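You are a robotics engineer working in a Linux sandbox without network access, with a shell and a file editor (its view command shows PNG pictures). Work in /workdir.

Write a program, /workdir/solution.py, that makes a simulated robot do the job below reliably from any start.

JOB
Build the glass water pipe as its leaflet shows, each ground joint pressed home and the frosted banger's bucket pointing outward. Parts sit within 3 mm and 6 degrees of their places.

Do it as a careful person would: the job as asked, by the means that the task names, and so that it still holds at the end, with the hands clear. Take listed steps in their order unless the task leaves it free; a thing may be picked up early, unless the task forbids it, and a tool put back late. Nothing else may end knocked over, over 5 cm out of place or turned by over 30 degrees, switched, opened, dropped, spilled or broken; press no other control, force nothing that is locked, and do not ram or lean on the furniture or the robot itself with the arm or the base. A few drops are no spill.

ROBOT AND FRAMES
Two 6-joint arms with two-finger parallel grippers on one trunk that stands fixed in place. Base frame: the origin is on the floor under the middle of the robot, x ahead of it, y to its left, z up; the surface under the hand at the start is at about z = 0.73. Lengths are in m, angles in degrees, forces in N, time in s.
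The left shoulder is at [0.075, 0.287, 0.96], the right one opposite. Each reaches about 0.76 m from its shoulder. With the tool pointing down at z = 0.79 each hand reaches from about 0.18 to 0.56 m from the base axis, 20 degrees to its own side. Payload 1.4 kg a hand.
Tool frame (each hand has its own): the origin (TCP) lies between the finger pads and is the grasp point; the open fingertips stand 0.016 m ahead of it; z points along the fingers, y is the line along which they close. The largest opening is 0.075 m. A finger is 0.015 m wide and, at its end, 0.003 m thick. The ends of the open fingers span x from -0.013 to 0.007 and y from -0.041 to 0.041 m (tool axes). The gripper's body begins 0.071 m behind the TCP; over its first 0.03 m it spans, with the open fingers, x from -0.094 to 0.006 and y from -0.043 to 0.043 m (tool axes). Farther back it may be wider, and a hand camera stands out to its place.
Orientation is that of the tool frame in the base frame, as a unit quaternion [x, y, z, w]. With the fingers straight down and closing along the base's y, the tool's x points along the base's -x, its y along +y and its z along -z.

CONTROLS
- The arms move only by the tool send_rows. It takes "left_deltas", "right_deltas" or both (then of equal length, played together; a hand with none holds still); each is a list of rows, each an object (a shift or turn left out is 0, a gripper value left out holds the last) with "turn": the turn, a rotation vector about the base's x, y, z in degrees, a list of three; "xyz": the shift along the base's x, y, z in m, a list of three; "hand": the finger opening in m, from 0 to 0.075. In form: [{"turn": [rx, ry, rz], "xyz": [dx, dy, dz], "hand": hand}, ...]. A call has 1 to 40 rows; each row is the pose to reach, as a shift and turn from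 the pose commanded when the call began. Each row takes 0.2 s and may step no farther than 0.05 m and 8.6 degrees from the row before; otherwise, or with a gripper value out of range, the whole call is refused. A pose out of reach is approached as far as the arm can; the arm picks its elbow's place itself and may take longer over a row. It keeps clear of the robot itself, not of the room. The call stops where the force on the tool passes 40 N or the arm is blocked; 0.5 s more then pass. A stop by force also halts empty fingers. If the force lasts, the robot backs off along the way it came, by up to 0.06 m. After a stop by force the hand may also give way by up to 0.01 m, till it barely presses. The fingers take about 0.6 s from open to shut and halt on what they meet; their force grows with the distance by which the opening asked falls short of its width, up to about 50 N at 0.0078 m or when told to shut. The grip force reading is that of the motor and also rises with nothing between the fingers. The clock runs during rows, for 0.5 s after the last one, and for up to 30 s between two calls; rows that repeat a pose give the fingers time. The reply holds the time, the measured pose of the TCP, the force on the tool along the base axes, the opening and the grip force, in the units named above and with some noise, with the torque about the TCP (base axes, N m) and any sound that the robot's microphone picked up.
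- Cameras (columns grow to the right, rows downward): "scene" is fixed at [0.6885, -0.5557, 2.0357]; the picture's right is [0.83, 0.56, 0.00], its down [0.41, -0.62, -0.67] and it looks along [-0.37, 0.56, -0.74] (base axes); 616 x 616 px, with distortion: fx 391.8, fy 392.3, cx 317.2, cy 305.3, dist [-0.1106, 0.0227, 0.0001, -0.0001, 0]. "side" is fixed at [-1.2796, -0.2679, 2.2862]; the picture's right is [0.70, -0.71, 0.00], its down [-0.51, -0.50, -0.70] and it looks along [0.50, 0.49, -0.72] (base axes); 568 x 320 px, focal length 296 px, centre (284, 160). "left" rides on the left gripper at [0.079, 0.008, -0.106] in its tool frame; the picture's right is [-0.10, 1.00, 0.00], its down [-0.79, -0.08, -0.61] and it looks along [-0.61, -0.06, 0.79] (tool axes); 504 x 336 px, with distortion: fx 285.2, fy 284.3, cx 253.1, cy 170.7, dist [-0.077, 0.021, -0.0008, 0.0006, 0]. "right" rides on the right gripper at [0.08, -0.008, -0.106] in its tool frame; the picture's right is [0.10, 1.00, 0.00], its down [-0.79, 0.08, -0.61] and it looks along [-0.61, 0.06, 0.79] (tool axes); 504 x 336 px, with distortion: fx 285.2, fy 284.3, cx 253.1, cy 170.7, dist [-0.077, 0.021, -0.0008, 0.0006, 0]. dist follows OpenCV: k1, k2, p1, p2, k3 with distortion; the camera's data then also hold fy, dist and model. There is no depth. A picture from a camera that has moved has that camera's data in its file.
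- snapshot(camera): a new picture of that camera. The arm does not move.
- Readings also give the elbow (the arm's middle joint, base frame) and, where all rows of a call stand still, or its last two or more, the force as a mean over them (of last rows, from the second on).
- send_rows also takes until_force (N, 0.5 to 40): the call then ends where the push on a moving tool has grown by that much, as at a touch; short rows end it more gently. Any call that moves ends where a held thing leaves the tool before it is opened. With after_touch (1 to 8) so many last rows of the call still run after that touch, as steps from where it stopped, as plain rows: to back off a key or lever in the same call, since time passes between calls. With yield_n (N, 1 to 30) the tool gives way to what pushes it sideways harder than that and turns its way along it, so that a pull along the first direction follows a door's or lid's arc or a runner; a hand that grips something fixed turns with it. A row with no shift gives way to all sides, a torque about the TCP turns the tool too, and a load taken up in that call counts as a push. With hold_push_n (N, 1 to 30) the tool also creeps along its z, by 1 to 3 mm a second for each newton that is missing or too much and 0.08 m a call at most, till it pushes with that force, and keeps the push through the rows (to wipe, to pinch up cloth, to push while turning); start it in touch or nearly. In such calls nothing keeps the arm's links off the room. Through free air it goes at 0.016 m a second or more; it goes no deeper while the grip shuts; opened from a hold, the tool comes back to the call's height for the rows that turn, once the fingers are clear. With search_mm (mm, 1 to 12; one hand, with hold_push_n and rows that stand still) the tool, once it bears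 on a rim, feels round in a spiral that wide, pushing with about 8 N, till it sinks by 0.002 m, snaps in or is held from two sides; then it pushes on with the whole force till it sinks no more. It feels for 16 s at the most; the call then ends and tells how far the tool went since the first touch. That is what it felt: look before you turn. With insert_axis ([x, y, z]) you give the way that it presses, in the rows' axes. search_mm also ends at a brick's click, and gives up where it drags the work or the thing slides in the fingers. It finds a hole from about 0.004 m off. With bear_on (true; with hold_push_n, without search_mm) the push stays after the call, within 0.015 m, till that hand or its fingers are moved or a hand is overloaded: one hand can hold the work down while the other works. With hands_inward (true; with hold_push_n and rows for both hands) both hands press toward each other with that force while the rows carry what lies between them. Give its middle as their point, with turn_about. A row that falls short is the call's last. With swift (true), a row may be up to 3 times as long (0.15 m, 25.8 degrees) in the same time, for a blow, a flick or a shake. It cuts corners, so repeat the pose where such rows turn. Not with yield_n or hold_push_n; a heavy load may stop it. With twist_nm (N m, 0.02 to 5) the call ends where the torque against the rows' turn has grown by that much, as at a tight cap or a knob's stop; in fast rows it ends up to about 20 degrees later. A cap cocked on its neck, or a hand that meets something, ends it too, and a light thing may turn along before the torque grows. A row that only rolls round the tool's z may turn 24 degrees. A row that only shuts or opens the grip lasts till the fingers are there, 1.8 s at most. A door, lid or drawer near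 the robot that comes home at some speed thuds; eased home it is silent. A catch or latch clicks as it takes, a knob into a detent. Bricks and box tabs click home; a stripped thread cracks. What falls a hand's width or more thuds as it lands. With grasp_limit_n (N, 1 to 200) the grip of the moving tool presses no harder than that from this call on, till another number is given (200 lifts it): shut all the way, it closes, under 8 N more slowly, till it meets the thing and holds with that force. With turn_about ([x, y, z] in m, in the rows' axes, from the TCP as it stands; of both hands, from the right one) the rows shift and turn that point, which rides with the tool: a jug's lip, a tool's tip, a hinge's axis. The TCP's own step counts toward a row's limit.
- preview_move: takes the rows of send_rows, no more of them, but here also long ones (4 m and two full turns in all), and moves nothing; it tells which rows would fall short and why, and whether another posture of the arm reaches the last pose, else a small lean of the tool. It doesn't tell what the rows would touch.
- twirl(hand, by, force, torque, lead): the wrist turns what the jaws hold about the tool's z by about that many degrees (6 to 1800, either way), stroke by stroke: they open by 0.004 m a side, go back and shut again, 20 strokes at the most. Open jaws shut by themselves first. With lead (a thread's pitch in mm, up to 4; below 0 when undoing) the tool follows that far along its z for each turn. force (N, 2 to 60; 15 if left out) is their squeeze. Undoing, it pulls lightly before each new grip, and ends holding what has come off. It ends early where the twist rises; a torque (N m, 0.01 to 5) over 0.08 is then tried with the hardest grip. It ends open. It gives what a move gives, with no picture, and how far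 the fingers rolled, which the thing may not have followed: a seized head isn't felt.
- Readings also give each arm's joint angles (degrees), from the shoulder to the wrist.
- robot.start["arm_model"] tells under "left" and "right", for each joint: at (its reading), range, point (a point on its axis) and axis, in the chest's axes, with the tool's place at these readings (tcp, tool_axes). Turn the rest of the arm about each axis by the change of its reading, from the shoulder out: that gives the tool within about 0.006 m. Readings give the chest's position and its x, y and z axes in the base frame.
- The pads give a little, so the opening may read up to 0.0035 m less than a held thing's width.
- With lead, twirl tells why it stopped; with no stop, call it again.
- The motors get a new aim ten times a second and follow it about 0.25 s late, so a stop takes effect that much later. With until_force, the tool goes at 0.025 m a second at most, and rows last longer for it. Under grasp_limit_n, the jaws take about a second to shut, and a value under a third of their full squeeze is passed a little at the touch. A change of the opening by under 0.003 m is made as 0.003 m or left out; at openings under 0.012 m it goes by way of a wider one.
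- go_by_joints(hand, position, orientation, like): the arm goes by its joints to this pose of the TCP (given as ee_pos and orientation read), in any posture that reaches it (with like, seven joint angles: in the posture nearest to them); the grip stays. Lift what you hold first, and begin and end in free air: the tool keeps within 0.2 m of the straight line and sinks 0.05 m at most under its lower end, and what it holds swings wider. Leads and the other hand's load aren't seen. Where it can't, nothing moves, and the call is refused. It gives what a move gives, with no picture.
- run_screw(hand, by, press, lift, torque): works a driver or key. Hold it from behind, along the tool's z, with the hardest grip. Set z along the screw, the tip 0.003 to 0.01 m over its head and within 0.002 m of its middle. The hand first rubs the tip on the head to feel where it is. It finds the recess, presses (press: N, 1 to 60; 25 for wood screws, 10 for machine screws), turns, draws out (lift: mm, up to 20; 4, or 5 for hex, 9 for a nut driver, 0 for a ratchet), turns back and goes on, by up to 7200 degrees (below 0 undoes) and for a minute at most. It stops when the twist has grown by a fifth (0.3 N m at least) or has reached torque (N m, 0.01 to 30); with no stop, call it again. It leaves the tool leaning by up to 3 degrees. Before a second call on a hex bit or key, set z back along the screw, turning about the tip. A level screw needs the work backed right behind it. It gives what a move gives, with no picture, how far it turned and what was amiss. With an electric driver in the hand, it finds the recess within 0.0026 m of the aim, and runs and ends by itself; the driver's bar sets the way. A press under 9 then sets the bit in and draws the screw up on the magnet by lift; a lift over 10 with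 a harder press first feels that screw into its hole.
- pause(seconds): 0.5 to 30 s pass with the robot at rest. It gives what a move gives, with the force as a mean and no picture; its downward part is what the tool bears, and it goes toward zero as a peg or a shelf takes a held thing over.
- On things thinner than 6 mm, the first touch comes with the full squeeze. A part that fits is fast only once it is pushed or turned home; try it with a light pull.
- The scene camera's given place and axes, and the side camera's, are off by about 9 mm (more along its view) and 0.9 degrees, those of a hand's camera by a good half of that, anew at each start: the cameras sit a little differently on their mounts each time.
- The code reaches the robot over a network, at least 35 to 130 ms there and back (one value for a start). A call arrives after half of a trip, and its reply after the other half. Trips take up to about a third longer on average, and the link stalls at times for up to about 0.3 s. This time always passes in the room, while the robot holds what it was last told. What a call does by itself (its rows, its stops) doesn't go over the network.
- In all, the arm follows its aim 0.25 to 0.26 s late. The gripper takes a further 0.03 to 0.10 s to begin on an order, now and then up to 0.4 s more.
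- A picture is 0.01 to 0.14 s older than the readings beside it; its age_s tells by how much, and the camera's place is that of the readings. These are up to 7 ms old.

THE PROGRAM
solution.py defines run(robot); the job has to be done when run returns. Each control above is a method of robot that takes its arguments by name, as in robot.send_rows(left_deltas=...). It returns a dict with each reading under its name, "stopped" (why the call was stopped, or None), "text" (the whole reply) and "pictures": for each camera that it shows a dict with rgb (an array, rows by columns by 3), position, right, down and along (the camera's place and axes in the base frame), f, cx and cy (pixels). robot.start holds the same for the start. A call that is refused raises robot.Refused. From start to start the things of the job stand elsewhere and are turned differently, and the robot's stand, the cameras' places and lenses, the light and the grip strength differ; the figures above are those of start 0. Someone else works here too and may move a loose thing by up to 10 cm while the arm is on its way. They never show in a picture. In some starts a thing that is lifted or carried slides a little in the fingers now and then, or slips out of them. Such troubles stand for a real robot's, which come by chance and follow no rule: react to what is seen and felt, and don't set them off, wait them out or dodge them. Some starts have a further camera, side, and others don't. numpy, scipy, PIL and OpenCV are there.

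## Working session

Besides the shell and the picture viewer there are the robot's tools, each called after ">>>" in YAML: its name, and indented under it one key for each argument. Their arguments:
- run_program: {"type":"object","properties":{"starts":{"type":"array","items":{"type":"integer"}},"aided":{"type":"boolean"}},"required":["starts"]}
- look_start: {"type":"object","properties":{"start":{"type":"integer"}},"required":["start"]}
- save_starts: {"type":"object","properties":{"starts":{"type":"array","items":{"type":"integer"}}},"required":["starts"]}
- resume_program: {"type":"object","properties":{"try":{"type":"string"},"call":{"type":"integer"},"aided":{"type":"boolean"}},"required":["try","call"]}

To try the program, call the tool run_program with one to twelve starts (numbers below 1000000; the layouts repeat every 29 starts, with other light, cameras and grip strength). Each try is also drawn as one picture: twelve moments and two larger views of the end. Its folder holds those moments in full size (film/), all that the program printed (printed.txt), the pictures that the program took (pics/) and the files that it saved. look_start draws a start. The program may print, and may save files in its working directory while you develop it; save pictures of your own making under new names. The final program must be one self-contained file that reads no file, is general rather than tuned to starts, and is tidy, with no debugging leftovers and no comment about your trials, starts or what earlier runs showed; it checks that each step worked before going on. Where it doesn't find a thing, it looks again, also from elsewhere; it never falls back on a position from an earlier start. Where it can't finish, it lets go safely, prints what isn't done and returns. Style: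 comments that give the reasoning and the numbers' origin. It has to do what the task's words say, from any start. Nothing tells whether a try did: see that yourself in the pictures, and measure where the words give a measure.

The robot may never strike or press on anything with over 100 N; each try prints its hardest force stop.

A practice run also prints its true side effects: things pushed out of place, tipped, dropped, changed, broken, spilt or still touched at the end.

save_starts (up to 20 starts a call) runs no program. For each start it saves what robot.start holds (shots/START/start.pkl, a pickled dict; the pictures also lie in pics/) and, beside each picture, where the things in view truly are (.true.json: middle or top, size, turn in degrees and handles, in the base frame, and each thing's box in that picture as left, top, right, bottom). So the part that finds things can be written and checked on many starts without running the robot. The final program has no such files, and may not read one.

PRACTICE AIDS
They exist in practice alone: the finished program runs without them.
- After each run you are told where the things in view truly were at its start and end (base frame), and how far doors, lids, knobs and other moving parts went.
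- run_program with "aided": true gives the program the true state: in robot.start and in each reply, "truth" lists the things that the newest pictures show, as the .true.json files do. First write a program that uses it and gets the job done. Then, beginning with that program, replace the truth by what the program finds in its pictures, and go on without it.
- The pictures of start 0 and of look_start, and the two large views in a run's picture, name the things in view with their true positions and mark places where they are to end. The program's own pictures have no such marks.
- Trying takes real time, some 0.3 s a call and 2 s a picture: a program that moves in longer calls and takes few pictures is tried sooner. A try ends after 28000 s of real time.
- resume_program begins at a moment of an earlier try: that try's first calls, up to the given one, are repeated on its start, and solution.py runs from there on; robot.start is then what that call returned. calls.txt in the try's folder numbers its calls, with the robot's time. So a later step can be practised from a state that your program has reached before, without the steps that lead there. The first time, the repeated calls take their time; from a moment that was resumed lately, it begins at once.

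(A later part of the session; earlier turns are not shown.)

```bash
cd /workdir && export OMP_NUM_THREADS=1 OPENBLAS_NUM_THREADS=1 && cat > t_tmp2.py <<'E'
import sys;names=sys.argv[1:];sys.argv=['x','5']
from t_plan import *
for n in names:
  p=w.bodies[n];g=P.grips[n]
  for rest in P.rests(p)[:1+(not p.round)]:
   for trial in range(3):
    scene(n,resting(p,rest));print(n,np.round(rest[2],2))
    for k in range(4):
        ws=P.seat_worths(p);pl,on=P.stopovers(p,ws)
        m=P.next_move(p,SPARE) or P.next_move(p,LEAST_SPARE)
        print('   at',np.round(p.centre[:2],2),'yaw %d'%(heading(p.pose[:3,2])/DEG),'picks',[int((P.rate_pick(a,p,g.poses,g.widths,SPARE)[0]>-np.inf).sum()) for a in w.arms.values()],'seatgrips',[int((x[0]>-np.inf).sum()) for x in ws.values()],'onward>-3:',[int((on[np.abs(pl[:,2]-np.r_[a[2],0])[:,:3].max(1)<.01]>-3).sum()) for a in P.rests(p)],m and (m.arm.name,round(m.merit,1),m.to_seat),flush=True)
        if m is None or m.merit>-3: break
        w.put(p,None,m.goal,0*LYING)
E
timeout 570 python3 t_tmp2.py "bowl lid" "frosted banger" 2>&1 | sed 's/np.float64//g'
```

```text
bowl lid [ 0.85  0.   -0.53]
   at [0.45 0.27] yaw 138 picks [21, 0] seatgrips [13, 10] onward>-3: [0, 30, 50] ('left', (2.1), False)
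bowl lid [ 0.85  0.   -0.53]
   at [0.27 0.29] yaw -125 picks [37, 4] seatgrips [16, 15] onward>-3: [0, 28, 50] ('left', (-3.8), False)
   at [ 0.24 -0.02] yaw 95 picks [18, 24] seatgrips [16, 15] onward>-3: [0, 25, 50] ('right', (1.9), True)
bowl lid [ 0.85  0.   -0.53]
   at [0.55 0.3 ] yaw 141 picks [17, 0] seatgrips [13, 10] onward>-3: [0, 27, 50] ('left', (-3.8), False)
   at [ 0.33 -0.16] yaw 89 picks [12, 47] seatgrips [13, 10] onward>-3: [0, 30, 50] ('right', (2.7), True)
frosted banger [-0.99 -0.12 -0.  ]
   at [ 0.48 -0.19] yaw 117 picks [6, 24] seatgrips [1274, 1415] onward>-3: [50, 0, 20, 22] ('left', (1.5), False)
frosted banger [-0.99 -0.12 -0.  ]
   at [ 0.43 -0.17] yaw -40 picks [0, 0] seatgrips [1376, 1843] onward>-3: [0, 0, 18, 24] None
frosted banger [-0.99 -0.12 -0.  ]
   at [ 0.54 -0.05] yaw -93 picks [0, 2] seatgrips [1274, 1415] onward>-3: [50, 0, 28, 27] ('right', (0.3), False)
frosted banger [ 0.99 -0.12 -0.  ]
   at [ 0.49 -0.14] yaw -110 picks [0, 14] seatgrips [1274, 1415] onward>-3: [50, 0, 24, 20] ('right', (-0.7), True)
frosted banger [ 0.99 -0.12 -0.  ]
   at [ 0.53 -0.15] yaw 66 picks [0, 11] seatgrips [1260, 1523] onward>-3: [50, 0, 20, 24] ('right', (-3.8), False)
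   at [0.33 0.08] yaw 88 picks [32, 21] seatgrips [1260, 1523] onward>-3: [50, 0, 20, 19] ('left', (1.2), False)
frosted banger [ 0.99 -0.12 -0.  ]
   at [ 0.54 -0.15] yaw 124 picks [6, 25] seatgrips [1274, 1415] onward>-3: [50, 0, 26, 25] ('left', (1.6), False)
```

```bash
cd /workdir && sed -i 's/worth, 14 if part.round else 60)/worth, 20 if part.round else 60)/; s/picks + grips.worths, 10 if part.round else 60)/picks + grips.worths, 25 if part.round else 60)/' src/55_plan.py; export OMP_NUM_THREADS=1 OPENBLAS_NUM_THREADS=1; ROLL=1 timeout 575 python3 t_plan.py 3 7 "bowl lid"  "first diffuser" "bubble cap"; cat /tmp/train4.log
```

```text
bowl lid rest 121:  T>121:-4>121:-4>121:-4>121:-4>121:-4  T>S2  T>S2  T>shove112(0s)>121:-4>121:-4>121:-4>121:-4  T>S3  T>121:-4>121:-4>121:-4>121:-4>121:-4  T>shove180(0s)>121:-4>S3  (7s)
bowl lid rest 53:  T>tS3  T>S3  T>S3  T>tS3  T>S2  T>S3  T>shove-157(0s)>S3  (10s)
first diffuser rest 98:  T>98:-4>19:3>S4  T>98:-4>19:3>S4  T>98:-4>S3  T>98:-4>19:3>S4  T>19:2>S4  T>98:-4>19:3>S4  T>19:2>S4  (6s)
bubble cap rest 108:  T NONE(gap 0, 0.45 -0.09)  T NONE(gap 0, 0.51 -0.11)  T NONE(gap 1, 0.59 -0.18)  T>108:1>S3  T>t108:1>S3  T>S3  T>108:0>S2  (4s)
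params 72615 pictures 5305 137
0.02 617 loss 0.4591 970 962 973 533 822 868 905 937 853 876 702 896 791 531 671
0.12 3037 loss 0.4687 982 959 972 808 825 858 933 957 899 908 706 878 861 608 676
0.22 4416 loss 0.4661 978 966 967 826 814 878 917 947 882 884 764 916 865 582 435
0.32 5925 loss 0.4620 971 959 970 675 777 871 922 947 845 900 758 879 895 631 789
0.42 7302 loss 0.4488 981 963 973 821 833 892 927 954 876 904 809 920 902 709 629
0.52 8667 loss 0.4360 982 962 976 798 842 876 930 944 864 903 779 912 914 667 762
```

```bash
cd /workdir && export OMP_NUM_THREADS=1 OPENBLAS_NUM_THREADS=1 && python3 - <<'E'
from devload import *
w=World();P=Planner(w)
for n in SEATS:
    p=w.bodies[n];print(n,[(int(np.arccos(r[2,2])/DEG),int(P.steadiness(p,r)/DEG)) for r in rest_poses(p)],'up',int(P.steadiness(p,frame())/DEG),'com',np.round(p.skin.mean(0)*1e3,1))
E
grep -h "lid.*tilt true" runs/01[789]*/log.txt | head -3; python3 - <<'E'
import pickle,glob,collections
c=collections.Counter()
for f in glob.glob('/workdir/data/01[789]*.pkl'):
    s=set()
    for e in pickle.load(open(f,'rb')):
        for t in e['truth']:
            if t['tilt']>15 and t['centre'][2]<.79: s.add((t['name'],int(round(t['tilt']/5)*5)))
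    c.update(s)
print(sorted(c.items()))
E
```

```text
first diffuser [(98, 62), (0, 31), (179, 12)] up 31 com [-0.  -0.  20.7]
reclaim catcher [(89, 34), (0, 13), (179, 17)] up 13 com [-0.  -0.  32.5]
long downstem [(84, 52), (179, 16), (0, 7)] up 7 com [-0.  -0.  43.7]
blue chamber [(89, 25), (179, 23), (0, 17)] up 17 com [-0.  -0.  40.5]
frosted banger [(90, 49), (90, 49), (24, 10), (24, 10), (41, 5), (41, 5), (90, 24), (90, 24), (151, 22), (151, 22), (108, 0), (108, 0), (165, 7), (90, 3), (90, 3), (81, -8), (81, -8)] up 10 com [ -0.  -13.   32.7]
small ash catcher [(89, 41), (58, -11), (0, 9), (179, 16)] up 9 com [-0.  -0.  38.5]
second diffuser [(98, 62), (0, 31), (179, 12)] up 31 com [-0.  -0.  20.7]
banger liner [(80, 26), (179, 40), (0, 27)] up 27 com [-0.  -0.  20.4]
short downstem [(82, 39), (179, 19), (0, 10)] up 10 com [-0.  -0.  32.7]
green chamber [(89, 25), (179, 23), (0, 17)] up 17 com [-0.  -0.  40.5]
bubble cap [(108, 27), (50, 0), (0, 19), (179, 15)] up 19 com [-0.  -0.  19.3]
round bowl [(72, 39), (179, 32), (0, 14)] up 14 com [-0.  -0.  24.6]
bowl lid [(0, 38), (121, 33), (179, 23), (53, 14), (89, -1)] up 38 com [-0.  -0.  12.4]
straight mouthpiece [(89, 55), (0, 14), (179, 21)] up 14 com [-0.  -0.  49.3]Traceback (most recent call last):
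  File "<stdin>", line 7, in <module>
KeyError: 'tilt'
```

```bash
cd /workdir && sed -i 's/self.steadiness(part, rest) > 15 \* DEG if part.round/self.steadiness(part, rest) > 10 * DEG if part.round/' src/55_plan.py; export OMP_NUM_THREADS=1 OPENBLAS_NUM_THREADS=1; ROLL=1 timeout 575 python3 t_plan.py 3 7 "bowl lid"; sleep 420; cat /tmp/train4.log | tail -4
```

```text
bowl lid rest 121:  T>121:-4>53:2>S3  T>53:2>S4  T>53:2>S4  T>shove112(0s)>121:-4>53:2>S4  T>S3  T>121:-4>53:1>S4  T>shove180(0s)>121:-4>53:3>S4  (9s)
bowl lid rest 53:  T>tS3  T>S3  T>S3  T>tS3  T>S2  T>S3  T>shove-157(0s)>S3  (12s)
0.42 7302 loss 0.4488 981 963 973 821 833 892 927 954 876 904 809 920 902 709 629
0.52 8667 loss 0.4360 982 962 976 798 842 876 930 944 864 903 779 912 914 667 762
0.62 10006 loss 0.4244 983 967 975 780 833 899 930 958 903 917 716 933 907 746 746
0.72 11759 loss 0.4105 984 967 975 832 850 898 937 958 899 920 740 919 896 539 755
```

```bash
sleep 578; cat /tmp/train4.log | tail -3
```

```text
0.72 11759 loss 0.4105 984 967 975 832 850 898 937 958 899 920 740 919 896 539 755
0.82 13813 loss 0.3971 982 970 975 835 827 907 935 961 901 919 781 892 911 827 588
0.92 15719 loss 0.3870 987 973 978 890 862 908 942 963 914 927 792 937 920 807 772
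```

```bash
cd /workdir && sleep 45; tail -1 /tmp/train4.log; python3 export.py net/v4.pkl && ./mk.sh devtask.py devdrop.py && grep -n "^class Builder" solution.py
```

```text
end 17328 988 975 979 896 874 909 943 963 916 928 800 938 918 818 805
71515
1556:class Builder:
```

>>> run_program:
  starts: [1165,1174,1176,1177,1178,1180,1187,1161,1166,1188]
  aided: true

```text
start 1165: the program ran to its end; ended at 1712 s after 1129 calls; force stops 0; side effects: none; picture: runs/020_start1165/film.png
truly, at the start (base frame, m): honeycomb diffuser middle [0.431, 0.271, 0.757], turned -90.0 degrees; honeycomb diffuser middle [0.416, -0.272, 0.757], turned -95.0 degrees; banger liner middle [0.428, -0.136, 0.752], turned -95.0 degrees; bubble cap middle [0.422, -0.204, 0.771], turned -95.0 degrees; bowl lid middle [0.43, 0.339, 0.764], turned -90.0 degrees; long downstem middle [0.568, 0.223, 0.74], turned -113.0 degrees; reclaim catcher middle [0.552, -0.147, 0.771], turned -95.0 degrees; blue chamber middle [0.54, -0.282, 0.778], turned -95.0 degrees; small ash catcher middle [0.554, 0.34, 0.777], turned -90.0 degrees; frosted banger middle [0.494, -0.111, 0.764], turned -67.0 degrees; short downstem middle [0.326, 0.461, 0.741], turned -29.0 degrees; green chamber middle [0.553, 0.408, 0.778], turned -90.0 degrees; round bowl middle [0.492, 0.339, 0.762], turned -90.0 degrees; straight mouthpiece middle [0.546, -0.214, 0.787], turned -95.0 degrees; first bamboo rack middle [0.492, 0.339, 0.744], turned -90.0 degrees; second bamboo rack middle [0.484, -0.209, 0.744], turned -95.0 degrees
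truly, at the end (base frame, m): banger liner middle [0.494, -0.043, 0.881], turned -85.0 degrees; bubble cap middle [0.493, -0.043, 0.911], turned -79.0 degrees; bowl lid middle [0.571, 0.145, 0.95], turned -69.0 degrees; long downstem middle [0.571, 0.146, 0.793], turned 149.0 degrees; reclaim catcher middle [0.51, -0.002, 0.821], turned -73.0 degrees; blue chamber middle [0.54, 0.072, 0.835], turned -65.0 degrees; small ash catcher middle [0.571, 0.146, 0.852], turned -114.0 degrees; frosted banger middle [0.501, -0.025, 0.861], turned -113.0 degrees; short downstem middle [0.571, 0.146, 0.884], turned 167.0 degrees; green chamber middle [0.54, 0.072, 0.895], turned -121.0 degrees; round bowl middle [0.571, 0.146, 0.92], turned -91.0 degrees; straight mouthpiece middle [0.54, 0.072, 0.964], turned 162.0 degrees; first bamboo rack middle [0.492, 0.339, 0.744], turned -90.0 degrees; second bamboo rack middle [0.484, -0.209, 0.744], turned -95.0 degrees; pipe base middle [0.54, 0.072, 0.772], turned -112.0 degrees
136 long downstem: it does not go down into its socket
252 long downstem: it does not go down into its socket
670 short downstem: it does not go down into its socket
1083 straight mouthpiece: it has not gone home
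1129 left [] clock 1711 cpu 242 real 3725 pics 348

start 1174: the program ran to its end; ended at 1014 s after 661 calls; force stops 0; side effects: none; picture: runs/020_start1174/film.png
truly, at the start (base frame, m): honeycomb diffuser middle [0.283, 0.155, 0.757], turned -79.0 degrees; honeycomb diffuser middle [0.32, -0.383, 0.757], turned -91.0 degrees; banger liner middle [0.323, -0.247, 0.752], turned -91.0 degrees; bubble cap middle [0.322, -0.315, 0.771], turned -91.0 degrees; bowl lid middle [0.27, 0.222, 0.764], turned -79.0 degrees; long downstem middle [0.405, 0.179, 0.774], turned -79.0 degrees; reclaim catcher middle [0.519, -0.207, 0.745], turned -60.0 degrees; blue chamber middle [0.444, -0.386, 0.778], turned -91.0 degrees; small ash catcher middle [0.392, 0.245, 0.777], turned -79.0 degrees; frosted banger middle [0.399, -0.219, 0.764], turned -96.0 degrees; short downstem middle [0.344, 0.167, 0.766], turned -79.0 degrees; green chamber middle [0.379, 0.312, 0.778], turned -79.0 degrees; round bowl middle [0.331, 0.234, 0.762], turned -79.0 degrees; straight mouthpiece middle [0.446, -0.318, 0.787], turned -91.0 degrees; second bamboo rack middle [0.384, -0.316, 0.744], turned -91.0 degrees; pipe base middle [0.398, -0.03, 0.772], turned -90.0 degrees
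truly, at the end (base frame, m): banger liner middle [0.399, -0.153, 0.881], turned -88.0 degrees; bubble cap middle [0.4, -0.153, 0.911], turned -7.0 degrees; bowl lid middle [0.398, 0.049, 0.95], turned 8.0 degrees; long downstem middle [0.398, 0.05, 0.793], turned -96.0 degrees; reclaim catcher middle [0.398, -0.11, 0.821], turned -80.0 degrees; blue chamber middle [0.398, -0.03, 0.835], turned 23.0 degrees; small ash catcher middle [0.398, 0.05, 0.852], turned -107.0 degrees; frosted banger middle [0.398, -0.134, 0.861], turned -90.0 degrees; short downstem middle [0.398, 0.05, 0.884], turned -104.0 degrees; green chamber middle [0.398, -0.03, 0.895], turned -127.0 degrees; round bowl middle [0.398, 0.05, 0.92], turned -101.0 degrees; straight mouthpiece middle [0.398, -0.03, 0.964], turned -50.0 degrees; second bamboo rack middle [0.384, -0.316, 0.744], turned -91.0 degrees; first bamboo rack middle [0.331, 0.234, 0.744], turned -79.0 degrees; pipe base middle [0.398, -0.03, 0.772], turned -90.0 degrees
584 bowl lid: there is no clear way
619 bowl lid: there is no clear way
661 left [] clock 1013 cpu 151 real 2372 pics 227

start 1176: the program ran to its end; ended at 1162 s after 828 calls; force stops 0; side effects: none; picture: runs/020_start1176/film.png
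truly, at the start (base frame, m): honeycomb diffuser middle [0.421, 0.258, 0.757], turned -84.0 degrees; banger liner middle [0.431, -0.117, 0.752], turned -82.0 degrees; bubble cap middle [0.441, -0.184, 0.771], turned -82.0 degrees; long downstem middle [0.545, 0.271, 0.774], turned -84.0 degrees; blue chamber middle [0.573, -0.234, 0.778], turned -82.0 degrees; small ash catcher middle [0.538, 0.339, 0.777], turned -84.0 degrees; frosted banger middle [0.496, -0.133, 0.765], turned -82.0 degrees; short downstem middle [0.483, 0.265, 0.766], turned -84.0 degrees; green chamber middle [0.531, 0.406, 0.778], turned -84.0 degrees; round bowl middle [0.476, 0.332, 0.762], turned -84.0 degrees; straight mouthpiece middle [0.564, -0.167, 0.787], turned -82.0 degrees; first bamboo rack middle [0.476, 0.332, 0.744], turned -84.0 degrees; second bamboo rack middle [0.502, -0.176, 0.744], turned -82.0 degrees
truly, at the end (base frame, m): banger liner middle [0.499, -0.053, 0.881], turned -79.0 degrees; bubble cap middle [0.5, -0.053, 0.911], turned -62.0 degrees; bowl lid middle [0.5, 0.15, 0.95], turned -106.0 degrees; long downstem middle [0.499, 0.15, 0.793], turned -139.0 degrees; reclaim catcher middle [0.499, -0.01, 0.821], turned -59.0 degrees; blue chamber middle [0.499, 0.07, 0.835], turned -39.0 degrees; small ash catcher middle [0.499, 0.15, 0.852], turned -100.0 degrees; frosted banger middle [0.499, -0.034, 0.861], turned -90.0 degrees; short downstem middle [0.499, 0.15, 0.884], turned -106.0 degrees; green chamber middle [0.499, 0.07, 0.895], turned -119.0 degrees; round bowl middle [0.499, 0.15, 0.92], turned -116.0 degrees; straight mouthpiece middle [0.499, 0.07, 0.964], turned -64.0 degrees; first bamboo rack middle [0.476, 0.332, 0.744], turned -84.0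 degrees; second bamboo rack middle [0.502, -0.176, 0.744], turned -82.0 degrees; pipe base middle [0.499, 0.07, 0.772], turned -90.0 degrees
130 long downstem: something is in the hand's way
398 blue chamber: the arm was stopped on its way
828 left [] clock 1161 cpu 155 real 2666 pics 263

start 1177: the program ran to its end; ended at 900 s after 645 calls; force stops 0; side effects: none; picture: runs/020_start1177/film.png
truly, at the start (base frame, m): honeycomb diffuser middle [0.313, 0.262, 0.757], turned -87.0 degrees; honeycomb diffuser middle [0.352, -0.302, 0.757], turned -85.0 degrees; banger liner middle [0.34, -0.166, 0.752], turned -85.0 degrees; bubble cap middle [0.346, -0.234, 0.771], turned -85.0 degrees; bowl lid middle [0.31, 0.33, 0.764], turned -87.0 degrees; long downstem middle [0.437, 0.269, 0.774], turned -87.0 degrees; reclaim catcher middle [0.464, -0.156, 0.771], turned -85.0 degrees; blue chamber middle [0.476, -0.291, 0.778], turned -85.0 degrees; small ash catcher middle [0.433, 0.337, 0.777], turned -87.0 degrees; frosted banger middle [0.404, -0.185, 0.765], turned -85.0 degrees; short downstem middle [0.375, 0.266, 0.766], turned -87.0 degrees; green chamber middle [0.429, 0.405, 0.778], turned -87.0 degrees; round bowl middle [0.371, 0.334, 0.762], turned -87.0 degrees; straight mouthpiece middle [0.47, -0.223, 0.787], turned -85.0 degrees; pipe base middle [0.398, 0.02, 0.772], turned -90.0 degrees; first bamboo rack middle [0.371, 0.334, 0.744], turned -87.0 degrees
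truly, at the end (base frame, m): banger liner middle [0.399, -0.103, 0.881], turned -42.0 degrees; bubble cap middle [0.4, -0.103, 0.911], turned -73.0 degrees; bowl lid middle [0.399, 0.1, 0.95], turned -84.0 degrees; long downstem middle [0.398, 0.1, 0.793], turned -121.0 degrees; reclaim catcher middle [0.398, -0.06, 0.821], turned -51.0 degrees; blue chamber middle [0.398, 0.02, 0.835], turned -56.0 degrees; small ash catcher middle [0.398, 0.1, 0.852], turned -116.0 degrees; frosted banger middle [0.398, -0.084, 0.861], turned -90.0 degrees; short downstem middle [0.398, 0.1, 0.884], turned -113.0 degrees; green chamber middle [0.398, 0.02, 0.895], turned -137.0 degrees; round bowl middle [0.398, 0.1, 0.92], turned -120.0 degrees; straight mouthpiece middle [0.398, 0.02, 0.964], turned -55.0 degrees; first bamboo rack middle [0.371, 0.334, 0.744], turned -87.0 degrees; second bamboo rack middle [0.408, -0.229, 0.744], turned -85.0 degrees; pipe base middle [0.398, 0.02, 0.772], turned -90.0 degrees; teal t-shirt middle [0.601, -0.531, 0.774], its own corners (two of the hem, then the upper outer ends) [[0.593, -0.438, 0.733], [0.62, -0.542, 0.732], [0.472, -0.451, 0.742], [0.66, -0.463, 0.731]], the middle of its top edge [0.569, -0.642, 0.734], 12% lying open
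645 left [] clock 899 cpu 133 real 2211 pics 217

start 1178: the program ran to its end; ended at 943 s after 364 calls; force stops 0; side effects: none; picture: runs/020_start1178/film.png
truly, at the start (base frame, m): honeycomb diffuser middle [0.297, 0.238, 0.757], turned -104.0 degrees; honeycomb diffuser middle [0.326, -0.308, 0.757], turned -94.0 degrees; banger liner middle [0.335, -0.173, 0.752], turned -94.0 degrees; bubble cap middle [0.331, -0.241, 0.771], turned -94.0 degrees; bowl lid middle [0.313, 0.304, 0.764], turned -104.0 degrees; long downstem middle [0.417, 0.208, 0.774], turned -104.0 degrees; reclaim catcher middle [0.459, -0.181, 0.771], turned -94.0 degrees; blue chamber middle [0.45, -0.317, 0.778], turned -94.0 degrees; small ash catcher middle [0.434, 0.274, 0.777], turned -104.0 degrees; frosted banger middle [0.395, -0.201, 0.765], turned -94.0 degrees; short downstem middle [0.357, 0.223, 0.766], turned -104.0 degrees; green chamber middle [0.45, 0.34, 0.778], turned -104.0 degrees; round bowl middle [0.374, 0.289, 0.762], turned -104.0 degrees; straight mouthpiece middle [0.454, -0.249, 0.787], turned -94.0 degrees; pipe base middle [0.398, 0.02, 0.772], turned -90.0 degrees; second bamboo rack middle [0.392, -0.245, 0.744], turned -94.0 degrees
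truly, at the end (base frame, m): honeycomb diffuser middle [0.308, 0.235, 0.762], turned -100.0 degrees; honeycomb diffuser middle [0.326, -0.308, 0.757], turned -94.0 degrees; banger liner middle [0.335, -0.173, 0.752], turned -94.0 degrees; bubble cap middle [0.331, -0.241, 0.771], turned -94.0 degrees; bowl lid middle [0.313, 0.304, 0.764], turned -104.0 degrees; long downstem middle [0.398, 0.1, 0.793], turned -124.0 degrees; reclaim catcher middle [0.398, -0.06, 0.821], turned -85.0 degrees; blue chamber middle [0.45, -0.317, 0.778], turned -94.0 degrees; small ash catcher middle [0.434, 0.274, 0.777], turned -104.0 degrees; frosted banger middle [0.395, -0.201, 0.765], turned -94.0 degrees; short downstem middle [0.357, 0.223, 0.766], turned -104.0 degrees; green chamber middle [0.45, 0.34, 0.778], turned -104.0 degrees; round bowl middle [0.373, 0.289, 0.762], turned -104.0 degrees; straight mouthpiece middle [0.454, -0.249, 0.787], turned -94.0 degrees; first bamboo rack middle [0.373, 0.289, 0.744], turned -104.0 degrees; second bamboo rack middle [0.392, -0.245, 0.744], turned -94.0 degrees
120 first diffuser: first diffuser not found
224 first diffuser: first diffuser not found
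270 first diffuser: first diffuser not found
316 first diffuser: first diffuser not found
362 first diffuser: first diffuser not found
364 left ['first diffuser', 'blue chamber', 'frosted banger', 'small ash catcher', 'second diffuser', 'banger liner', 'short downstem', 'green chamber', 'bubble cap', 'round bowl', 'bowl lid', 'straight mouthpiece'] clock 942 cpu 247 real 1794 pics 151

start 1180: the program ran to its end; ended at 767 s after 323 calls; force stops 0; side effects: none; picture: runs/020_start1180/film.png
truly, at the start (base frame, m): honeycomb diffuser middle [0.355, 0.267, 0.757], turned -64.0 degrees; honeycomb diffuser middle [0.34, -0.298, 0.757], turned -81.0 degrees; banger liner middle [0.319, -0.163, 0.752], turned -81.0 degrees; bubble cap middle [0.329, -0.231, 0.771], turned -81.0 degrees; bowl lid middle [0.325, 0.328, 0.764], turned -64.0 degrees; long downstem middle [0.466, 0.322, 0.774], turned -64.0 degrees; reclaim catcher middle [0.442, -0.145, 0.771], turned -81.0 degrees; blue chamber middle [0.462, -0.279, 0.778], turned -81.0 degrees; small ash catcher middle [0.436, 0.383, 0.777], turned -64.0 degrees; frosted banger middle [0.384, -0.179, 0.765], turned -81.0 degrees; short downstem middle [0.411, 0.295, 0.766], turned -64.0 degrees; green chamber middle [0.406, 0.444, 0.778], turned -64.0 degrees; round bowl middle [0.381, 0.356, 0.762], turned -64.0 degrees; straight mouthpiece middle [0.452, -0.212, 0.787], turned -81.0 degrees; second bamboo rack middle [0.391, -0.221, 0.744], turned -81.0 degrees; first bamboo rack middle [0.381, 0.356, 0.744], turned -64.0 degrees
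truly, at the end (base frame, m): bowl lid middle [0.325, 0.328, 0.764], turned -64.0 degrees; long downstem middle [0.398, 0.15, 0.793], turned -93.0 degrees; reclaim catcher middle [0.398, -0.01, 0.821], turned -58.0 degrees; blue chamber middle [0.462, -0.279, 0.778], turned -81.0 degrees; small ash catcher middle [0.436, 0.383, 0.777], turned -64.0 degrees; frosted banger middle [0.384, -0.179, 0.765], turned -81.0 degrees; short downstem middle [0.411, 0.295, 0.766], turned -65.0 degrees; green chamber middle [0.406, 0.444, 0.778], turned -64.0 degrees; round bowl middle [0.38, 0.356, 0.762], turned -64.0 degrees; straight mouthpiece middle [0.452, -0.212, 0.787], turned -81.0 degrees; first bamboo rack middle [0.38, 0.356, 0.744], turned -64.0 degrees; second bamboo rack middle [0.391, -0.221, 0.744], turned -81.0 degrees; pipe base middle [0.398, 0.07, 0.772], turned -90.0 degrees; teal t-shirt middle [0.601, -0.482, 0.774], its own corners (two of the hem, then the upper outer ends) [[0.593, -0.388, 0.733], [0.62, -0.492, 0.732], [0.472, -0.401, 0.742], [0.66, -0.413, 0.731]], the middle of its top edge [0.569, -0.592, 0.734], 12% lying open
137 first diffuser: first diffuser not found
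183 first diffuser: first diffuser not found
229 first diffuser: first diffuser not found
275 first diffuser: first diffuser not found
321 first diffuser: first diffuser not found
323 left ['first diffuser', 'blue chamber', 'frosted banger', 'small ash catcher', 'second diffuser', 'banger liner', 'short downstem', 'green chamber', 'bubble cap', 'round bowl', 'bowl lid', 'straight mouthpiece'] clock 766 cpu 232 real 1689 pics 140

start 1187: the program ran to its end; ended at 749 s after 331 calls; force stops 0; side effects: none; picture: runs/020_start1187/film.png
truly, at the start (base frame, m): honeycomb diffuser middle [0.349, 0.113, 0.757], turned -86.0 degrees; honeycomb diffuser middle [0.404, -0.394, 0.757], turned -86.0 degrees; banger liner middle [0.394, -0.258, 0.752], turned -86.0 degrees; bubble cap middle [0.399, -0.326, 0.771], turned -86.0 degrees; bowl lid middle [0.344, 0.181, 0.764], turned -86.0 degrees; long downstem middle [0.473, 0.122, 0.774], turned -86.0 degrees; reclaim catcher middle [0.517, -0.249, 0.771], turned -86.0 degrees; blue chamber middle [0.527, -0.385, 0.778], turned -86.0 degrees; small ash catcher middle [0.467, 0.19, 0.777], turned -86.0 degrees; frosted banger middle [0.457, -0.278, 0.765], turned -86.0 degrees; short downstem middle [0.411, 0.117, 0.766], turned -86.0 degrees; green chamber middle [0.462, 0.258, 0.778], turned -86.0 degrees; round bowl middle [0.406, 0.185, 0.762], turned -86.0 degrees; straight mouthpiece middle [0.522, -0.317, 0.787], turned -86.0 degrees; first bamboo rack middle [0.406, 0.185, 0.744], turned -86.0 degrees; second bamboo rack middle [0.461, -0.322, 0.744], turned -86.0 degrees
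truly, at the end (base frame, m): honeycomb diffuser middle [0.449, -0.079, 0.81], turned -44.0 degrees; honeycomb diffuser middle [0.404, -0.394, 0.757], turned -86.0 degrees; banger liner middle [0.394, -0.258, 0.752], turned -86.0 degrees; bubble cap middle [0.399, -0.326, 0.771], turned -86.0 degrees; bowl lid middle [0.344, 0.18, 0.764], turned -86.0 degrees; long downstem middle [0.509, 0.121, 0.761], turned -97.0 degrees; reclaim catcher middle [0.448, -0.16, 0.821], turned -60.0 degrees; blue chamber middle [0.527, -0.385, 0.778], turned -86.0 degrees; small ash catcher middle [0.467, 0.19, 0.777], turned -86.0 degrees; frosted banger middle [0.457, -0.278, 0.765], turned -86.0 degrees; short downstem middle [0.411, 0.117, 0.766], turned -86.0 degrees; green chamber middle [0.462, 0.258, 0.778], turned -86.0 degrees; round bowl middle [0.406, 0.185, 0.762], turned -86.0 degrees; straight mouthpiece middle [0.522, -0.317, 0.787], turned -86.0 degrees; second bamboo rack middle [0.461, -0.322, 0.744], turned -86.0 degrees; first bamboo rack middle [0.406, 0.185, 0.744], turned -86.0 degrees
123 first diffuser: there is no clear way
168 long downstem: long downstem not found
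252 long downstem: long downstem not found
298 long downstem: long downstem not found
324 long downstem: something is in the hand's way
330 long downstem: there is no clear way
331 left ['long downstem', 'blue chamber', 'frosted banger', 'small ash catcher', 'second diffuser', 'banger liner', 'short downstem', 'green chamber', 'bubble cap', 'round bowl', 'bowl lid', 'straight mouthpiece'] clock 749 cpu 215 real 1617 pics 129

start 1161: the program ran to its end; ended at 2092 s after 1266 calls; force stops 0; side effects: none; picture: runs/020_start1161/film.png
truly, at the start (base frame, m): honeycomb diffuser middle [0.432, 0.266, 0.757], turned -78.0 degrees; honeycomb diffuser middle [0.438, -0.287, 0.757], turned -89.0 degrees; banger liner middle [0.436, -0.151, 0.752], turned -89.0 degrees; bubble cap middle [0.437, -0.219, 0.771], turned -89.0 degrees; bowl lid middle [0.417, 0.332, 0.764], turned -78.0 degrees; long downstem middle [0.574, 0.22, 0.74], turned -96.0 degrees; reclaim catcher middle [0.56, -0.149, 0.771], turned -89.0 degrees; blue chamber middle [0.562, -0.285, 0.778], turned -89.0 degrees; small ash catcher middle [0.436, 0.501, 0.748], turned 168.0 degrees; frosted banger middle [0.498, -0.175, 0.765], turned -89.0 degrees; short downstem middle [0.492, 0.279, 0.766], turned -78.0 degrees; green chamber middle [0.524, 0.425, 0.778], turned -78.0 degrees; round bowl middle [0.389, 0.447, 0.742], turned 43.0 degrees; straight mouthpiece middle [0.561, -0.217, 0.787], turned -89.0 degrees; first bamboo rack middle [0.478, 0.345, 0.744], turned -78.0 degrees; second bamboo rack middle [0.499, -0.218, 0.744], turned -89.0 degrees
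truly, at the end (base frame, m): banger liner middle [0.498, -0.047, 0.881], turned -91.0 degrees; bubble cap middle [0.499, -0.047, 0.911], turned -83.0 degrees; bowl lid middle [0.51, 0.157, 0.95], turned -113.0 degrees; long downstem middle [0.51, 0.157, 0.793], turned -54.0 degrees; reclaim catcher middle [0.5, -0.003, 0.821], turned -66.0 degrees; blue chamber middle [0.505, 0.077, 0.835], turned -52.0 degrees; small ash catcher middle [0.51, 0.157, 0.852], turned 103.0 degrees; frosted banger middle [0.498, -0.028, 0.861], turned -93.0 degrees; short downstem middle [0.51, 0.157, 0.884], turned -5.0 degrees; green chamber middle [0.505, 0.077, 0.895], turned -116.0 degrees; round bowl middle [0.51, 0.157, 0.92], turned -111.0 degrees; straight mouthpiece middle [0.505, 0.077, 0.964], turned -50.0 degrees; first bamboo rack middle [0.484, 0.349, 0.744], turned -81.0 degrees; second bamboo rack middle [0.499, -0.218, 0.744], turned -89.0 degrees; pipe base middle [0.505, 0.077, 0.772], turned -94.0 degrees
147 long downstem: something is in the hand's way
217 long downstem: it does not go down into its socket
554 frosted banger: there is no clear way
694 frosted banger: it has not gone home
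1266 left [] clock 2092 cpu 338 real 4353 pics 395

start 1166: the program ran to its end; ended at 1257 s after 832 calls; force stops 0; side effects: none; picture: runs/020_start1166/film.png
truly, at the start (base frame, m): honeycomb diffuser middle [0.286, 0.221, 0.757], turned -92.0 degrees; honeycomb diffuser middle [0.318, -0.288, 0.757], turned -91.0 degrees; banger liner middle [0.32, -0.152, 0.752], turned -91.0 degrees; bubble cap middle [0.319, -0.22, 0.771], turned -91.0 degrees; bowl lid middle [0.288, 0.289, 0.764], turned -92.0 degrees; long downstem middle [0.41, 0.217, 0.774], turned -92.0 degrees; reclaim catcher middle [0.444, -0.154, 0.771], turned -91.0 degrees; blue chamber middle [0.441, -0.29, 0.778], turned -91.0 degrees; small ash catcher middle [0.353, 0.459, 0.748], turned -128.0 degrees; frosted banger middle [0.382, -0.177, 0.765], turned -91.0 degrees; short downstem middle [0.348, 0.219, 0.766], turned -92.0 degrees; green chamber middle [0.415, 0.353, 0.778], turned -92.0 degrees; round bowl middle [0.35, 0.287, 0.762], turned -92.0 degrees; straight mouthpiece middle [0.443, -0.222, 0.787], turned -91.0 degrees; second bamboo rack middle [0.381, -0.221, 0.744], turned -91.0 degrees; pipe base middle [0.398, 0.02, 0.772], turned -90.0 degrees
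truly, at the end (base frame, m): banger liner middle [0.398, -0.103, 0.881], turned -32.0 degrees; bubble cap middle [0.398, -0.103, 0.911], turned -44.0 degrees; bowl lid middle [0.4, 0.1, 0.95], turned 162.0 degrees; long downstem middle [0.399, 0.1, 0.793], turned -106.0 degrees; reclaim catcher middle [0.398, -0.06, 0.821], turned -67.0 degrees; blue chamber middle [0.399, 0.02, 0.835], turned -22.0 degrees; small ash catcher middle [0.399, 0.1, 0.852], turned 80.0 degrees; frosted banger middle [0.398, -0.084, 0.861], turned -91.0 degrees; short downstem middle [0.399, 0.1, 0.884], turned -113.0 degrees; green chamber middle [0.399, 0.02, 0.895], turned -136.0 degrees; round bowl middle [0.399, 0.1, 0.92], turned -144.0 degrees; straight mouthpiece middle [0.399, 0.02, 0.964], turned -47.0 degrees; first bamboo rack middle [0.35, 0.287, 0.744], turned -92.0 degrees; second bamboo rack middle [0.381, -0.221, 0.744], turned -91.0 degrees; pipe base middle [0.399, 0.02, 0.772], turned -90.0 degrees; teal t-shirt middle [0.601, -0.531, 0.774], its own corners (two of the hem, then the upper outer ends) [[0.593, -0.438, 0.733], [0.62, -0.542, 0.732], [0.472, -0.451, 0.742], [0.66, -0.463, 0.731]], the middle of its top edge [0.569, -0.642, 0.734], 12% lying open
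498 short downstem: something is in the hand's way
832 left [] clock 1257 cpu 197 real 2746 pics 273

start 1188: the program ran to its end; ended at 1318 s after 909 calls; force stops 0; side effects: none; picture: runs/020_start1188/film.png
truly, at the start (base frame, m): honeycomb diffuser middle [0.407, 0.22, 0.74], turned -74.0 degrees; honeycomb diffuser middle [0.427, -0.275, 0.757], turned -93.0 degrees; banger liner middle [0.434, -0.139, 0.752], turned -93.0 degrees; bubble cap middle [0.43, -0.207, 0.771], turned -93.0 degrees; bowl lid middle [0.457, 0.357, 0.764], turned -86.0 degrees; long downstem middle [0.595, 0.225, 0.74], turned 80.0 degrees; reclaim catcher middle [0.557, -0.146, 0.771], turned -93.0 degrees; blue chamber middle [0.551, -0.281, 0.778], turned -93.0 degrees; small ash catcher middle [0.381, 0.418, 0.769], turned -82.0 degrees; frosted banger middle [0.494, -0.167, 0.765], turned -93.0 degrees; short downstem middle [0.523, 0.293, 0.766], turned -86.0 degrees; green chamber middle [0.576, 0.433, 0.778], turned -86.0 degrees; round bowl middle [0.519, 0.361, 0.762], turned -86.0 degrees; straight mouthpiece middle [0.554, -0.213, 0.787], turned -93.0 degrees; first bamboo rack middle [0.519, 0.361, 0.744], turned -86.0 degrees; second bamboo rack middle [0.492, -0.21, 0.744], turned -93.0 degrees
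truly, at the end (base frame, m): banger liner middle [0.493, -0.056, 0.881], turned -89.0 degrees; bubble cap middle [0.494, -0.055, 0.911], turned -73.0 degrees; bowl lid middle [0.552, 0.14, 0.95], turned -139.0 degrees; long downstem middle [0.551, 0.14, 0.793], turned -174.0 degrees; reclaim catcher middle [0.505, -0.014, 0.821], turned -78.0 degrees; blue chamber middle [0.528, 0.063, 0.835], turned -61.0 degrees; small ash catcher middle [0.551, 0.14, 0.852], turned -111.0 degrees; frosted banger middle [0.498, -0.037, 0.861], turned -107.0 degrees; short downstem middle [0.551, 0.14, 0.884], turned -102.0 degrees; green chamber middle [0.528, 0.063, 0.895], turned -125.0 degrees; round bowl middle [0.551, 0.14, 0.92], turned -154.0 degrees; straight mouthpiece middle [0.528, 0.063, 0.964], turned -67.0 degrees; first bamboo rack middle [0.519, 0.361, 0.744], turned -86.0 degrees; second bamboo rack middle [0.492, -0.21, 0.744], turned -93.0 degrees; pipe base middle [0.528, 0.063, 0.772], turned -107.0 degrees
170 long downstem: it does not go down into its socket
216 long downstem: it does not go down into its socket
727 round bowl: the fingers did not close on it as planned
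909 left [] clock 1318 cpu 164 real 3139 pics 298
```

```bash
cd /workdir; export OMP_NUM_THREADS=1 OPENBLAS_NUM_THREADS=1; (nohup sh -c 'python3 fromrun.py runs/020_* && python3 labels.py data/020_*' > /tmp/fromrun.log 2>&1 &); awk '$1>=14 && $1<=140' runs/020_start1165/log.txt | grep -v "confirm.*True" | cut -c1-190 | sed -n '28,100p'
```

```text
  63  104.2   press_home reclaim catcher
  65  107.8       play r 5 F [-0.7 -0.6  3.5] op 21.3 
  66  110.8       play r 12 F [-3.  -2.1  5.5] op 21.3 
  67  113.8       play r 12 F [-1.5 -0.8  9.7] op 21.3 
  68  116.6       play r 11 F [-1.2 -1.3 13.5] op 21.3 heard: snap
  73  122.9     look l+r 0.3s ag 0.92 err/base[0.2 0.0 0.0] tilt true 0 est 0.3 left [-0.1 0.0 0.3] pag 0.83
  74  126.6 ===== long downstem on None
  74  126.6   examine long downstem
  76  129.5     look l 0.2s ag 0.76 err[0.6 1.5 0.9 0.7] tilt true 85 est 84.2
  76  129.5   find long downstem True 0.5s [0.7 1.4 0.2 -0.7]
  78  134.1     look l 0.2s ag 0.87 err[0.2 1.0 0.6 0.3] tilt true 85 est 84.7
  78  134.1   find long downstem True 0.9s [0.5 1.5 0.4 -0.0]
  78  134.1   plan 1.7s left table [361.1 201.5 736.1] merit 3.05 grip [10.6 -0.0 69.2] w 23+18 tilt 85->84 pick yaw -9 pitch 19 put yaw -103 pitch 20
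  78  134.1   take long downstem
  80  141.1     look l 0.1s ag 0.92 err[0.7 1.8 0.1 -0.5] tilt true 85 est 85.6
  84  144.6     look l 0.1s ag 0.92 err[0.6 1.7 -0.1 -0.6] tilt true 85 est 85.7
  86  147.8       play l 5 F [-1.7  0.3  0.6] op 21.3 
  88  149.3     look l 0.1s ag 0.94 err[1.1 0.7 -1.8 -1.2] tilt true 87 est 88.4 inhand [32.7 -0.4 0.6]
  88  149.3   set_down long downstem
  91  159.2     look l 0.2s ag 0.93 err[0.4 -0.1 -1.5 -1.2] tilt true 83 est 84.4 inhand [32.7 -0.4 0.5]
  93  160.4     look l 0.2s ag 0.94 err[-0.0 -1.0 -1.5 -1.3] tilt true 83 est 84.5 inhand [32.9 -0.4 0.3]
  96  163.8       play l 5 F [-1.2 -0.3  4.9] op 21.3 
  98  167.6   examine long downstem
 100  168.8     look l 0.2s ag 0.94 err[0.9 0.5 -0.8 -0.6] tilt true 85 est 85.7
 100  168.8   find long downstem True 0.5s [0.6 -0.6 -2.5 -1.9]
 102  175.2     look l 0.2s ag 0.94 err[0.7 1.6 0.2 0.9] tilt true 85 est 84.0
 102  175.2   find long downstem True 0.7s [1.1 1.3 0.2 0.4]
 102  175.2   plan 1.1s left seat merit 3.73 grip [7.8 -0.0 79.8] w 23+18 tilt 84->0 pick yaw -103 pitch -39 put yaw -14 pitch 44
 102  175.2   take long downstem
 104  183.6     look l 0.2s ag 0.95 err[0.7 1.4 0.4 0.8] tilt true 85 est 84.0
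 108  186.8     look l 0.1s ag 0.93 err[0.7 1.3 0.3 0.9] tilt true 85 est 83.9
 112  191.5       play l 5 F [-0.5  0.7  0.5] op 21.6 
 113  193.1   present long downstem
 115  197.8     look l 0.2s ag 0.94 err/base[-0.7 0.1 0.7] tilt true 2 est 1.0 left [-7.0 2.1 77.5] pag 0.92 inhand [21.8 0.0 32.7]
 116  202.5   enter long downstem
 118  202.5     look l+r 0.4s ag 0.93 err/base[0.2 -0.0 0.3] tilt true 2 est 1.5 left [-7.2 2.4 77.8] pag 0.70 inhand [21.7 0.0 32.6]
 123  205.8     look l+r 0.4s ag 0.94 err/base[-0.2 0.3 0.7] tilt true 0 est 0.2 left [0.2 -0.3 63.8] pag 0.69 inhand [21.4 -0.0 32.8]
 130  212.9     look l+r 0.4s ag 0.95 err/base[-0.0 0.4 -0.3] tilt true 0 est 0.4 left [1.7 -1.5 45.1] pag 0.73 inhand [21.8 -0.0 32.6]
 130  212.9   press_home long downstem
 132  218.0       play l 5 F [-3.1  1.   5.8] op 21.6 
 136  224.3     look l+r 0.4s ag 0.80 err/base[-3.8 1.6 0.2] tilt true 2 est 2.2 left [8.1 -1.9 6.0] pag 0.42 inhand [22.0 -0.0 32.5]
 136  224.3 PRINT long downstem: it does not go down into its socket
 136  224.3   recover long downstem
 138  230.4   set_down long downstem
 138  230.4       route left -6.7
 140  240.0     look l 0.1s ag 0.91 err[0.5 0.6 -0.5 -0.3] tilt true 83 est 83.3 inhand [22.4 -0.1 33.0]
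```

```bash
cd /workdir && cat /tmp/fromrun.log | tail -5; ps aux | grep -E "python" | grep -v grep | head; wc -l src/*.py; ls data | wc -l; ls net
```

```text
020_start1161 {'dup': 102, 'ok': 269, 'early': 2, 'fixed': 175, 'masked': 92} ag 0.88 unsure 99
agent    10796  0.0  0.1   5404  4192 ?        S    06:23   0:00 sh -c python3 fromrun.py runs/020_* && python3 labels.py data/020_*
    13 src/00_head.py
   107 src/10_math.py
    91 src/20_kin.py
   136 src/30_solids.py
    64 src/40_kit.py
   344 src/50_world.py
   114 src/52_view.py
   358 src/55_plan.py
   108 src/60_motion.py
   204 src/65_eyes.py
   453 src/70_task.py
   617 src/90_network.py
  2609 total
51
t.pkl
t.pkl.part
v0.log
v0.pkl
v0.pkl.part
v1.log
v1.pkl
v1.pkl.part
v2.log
v2.pkl
v2.pkl.part
v3.pkl
v3.pkl.part
v4.pkl
v4.pkl.part
```

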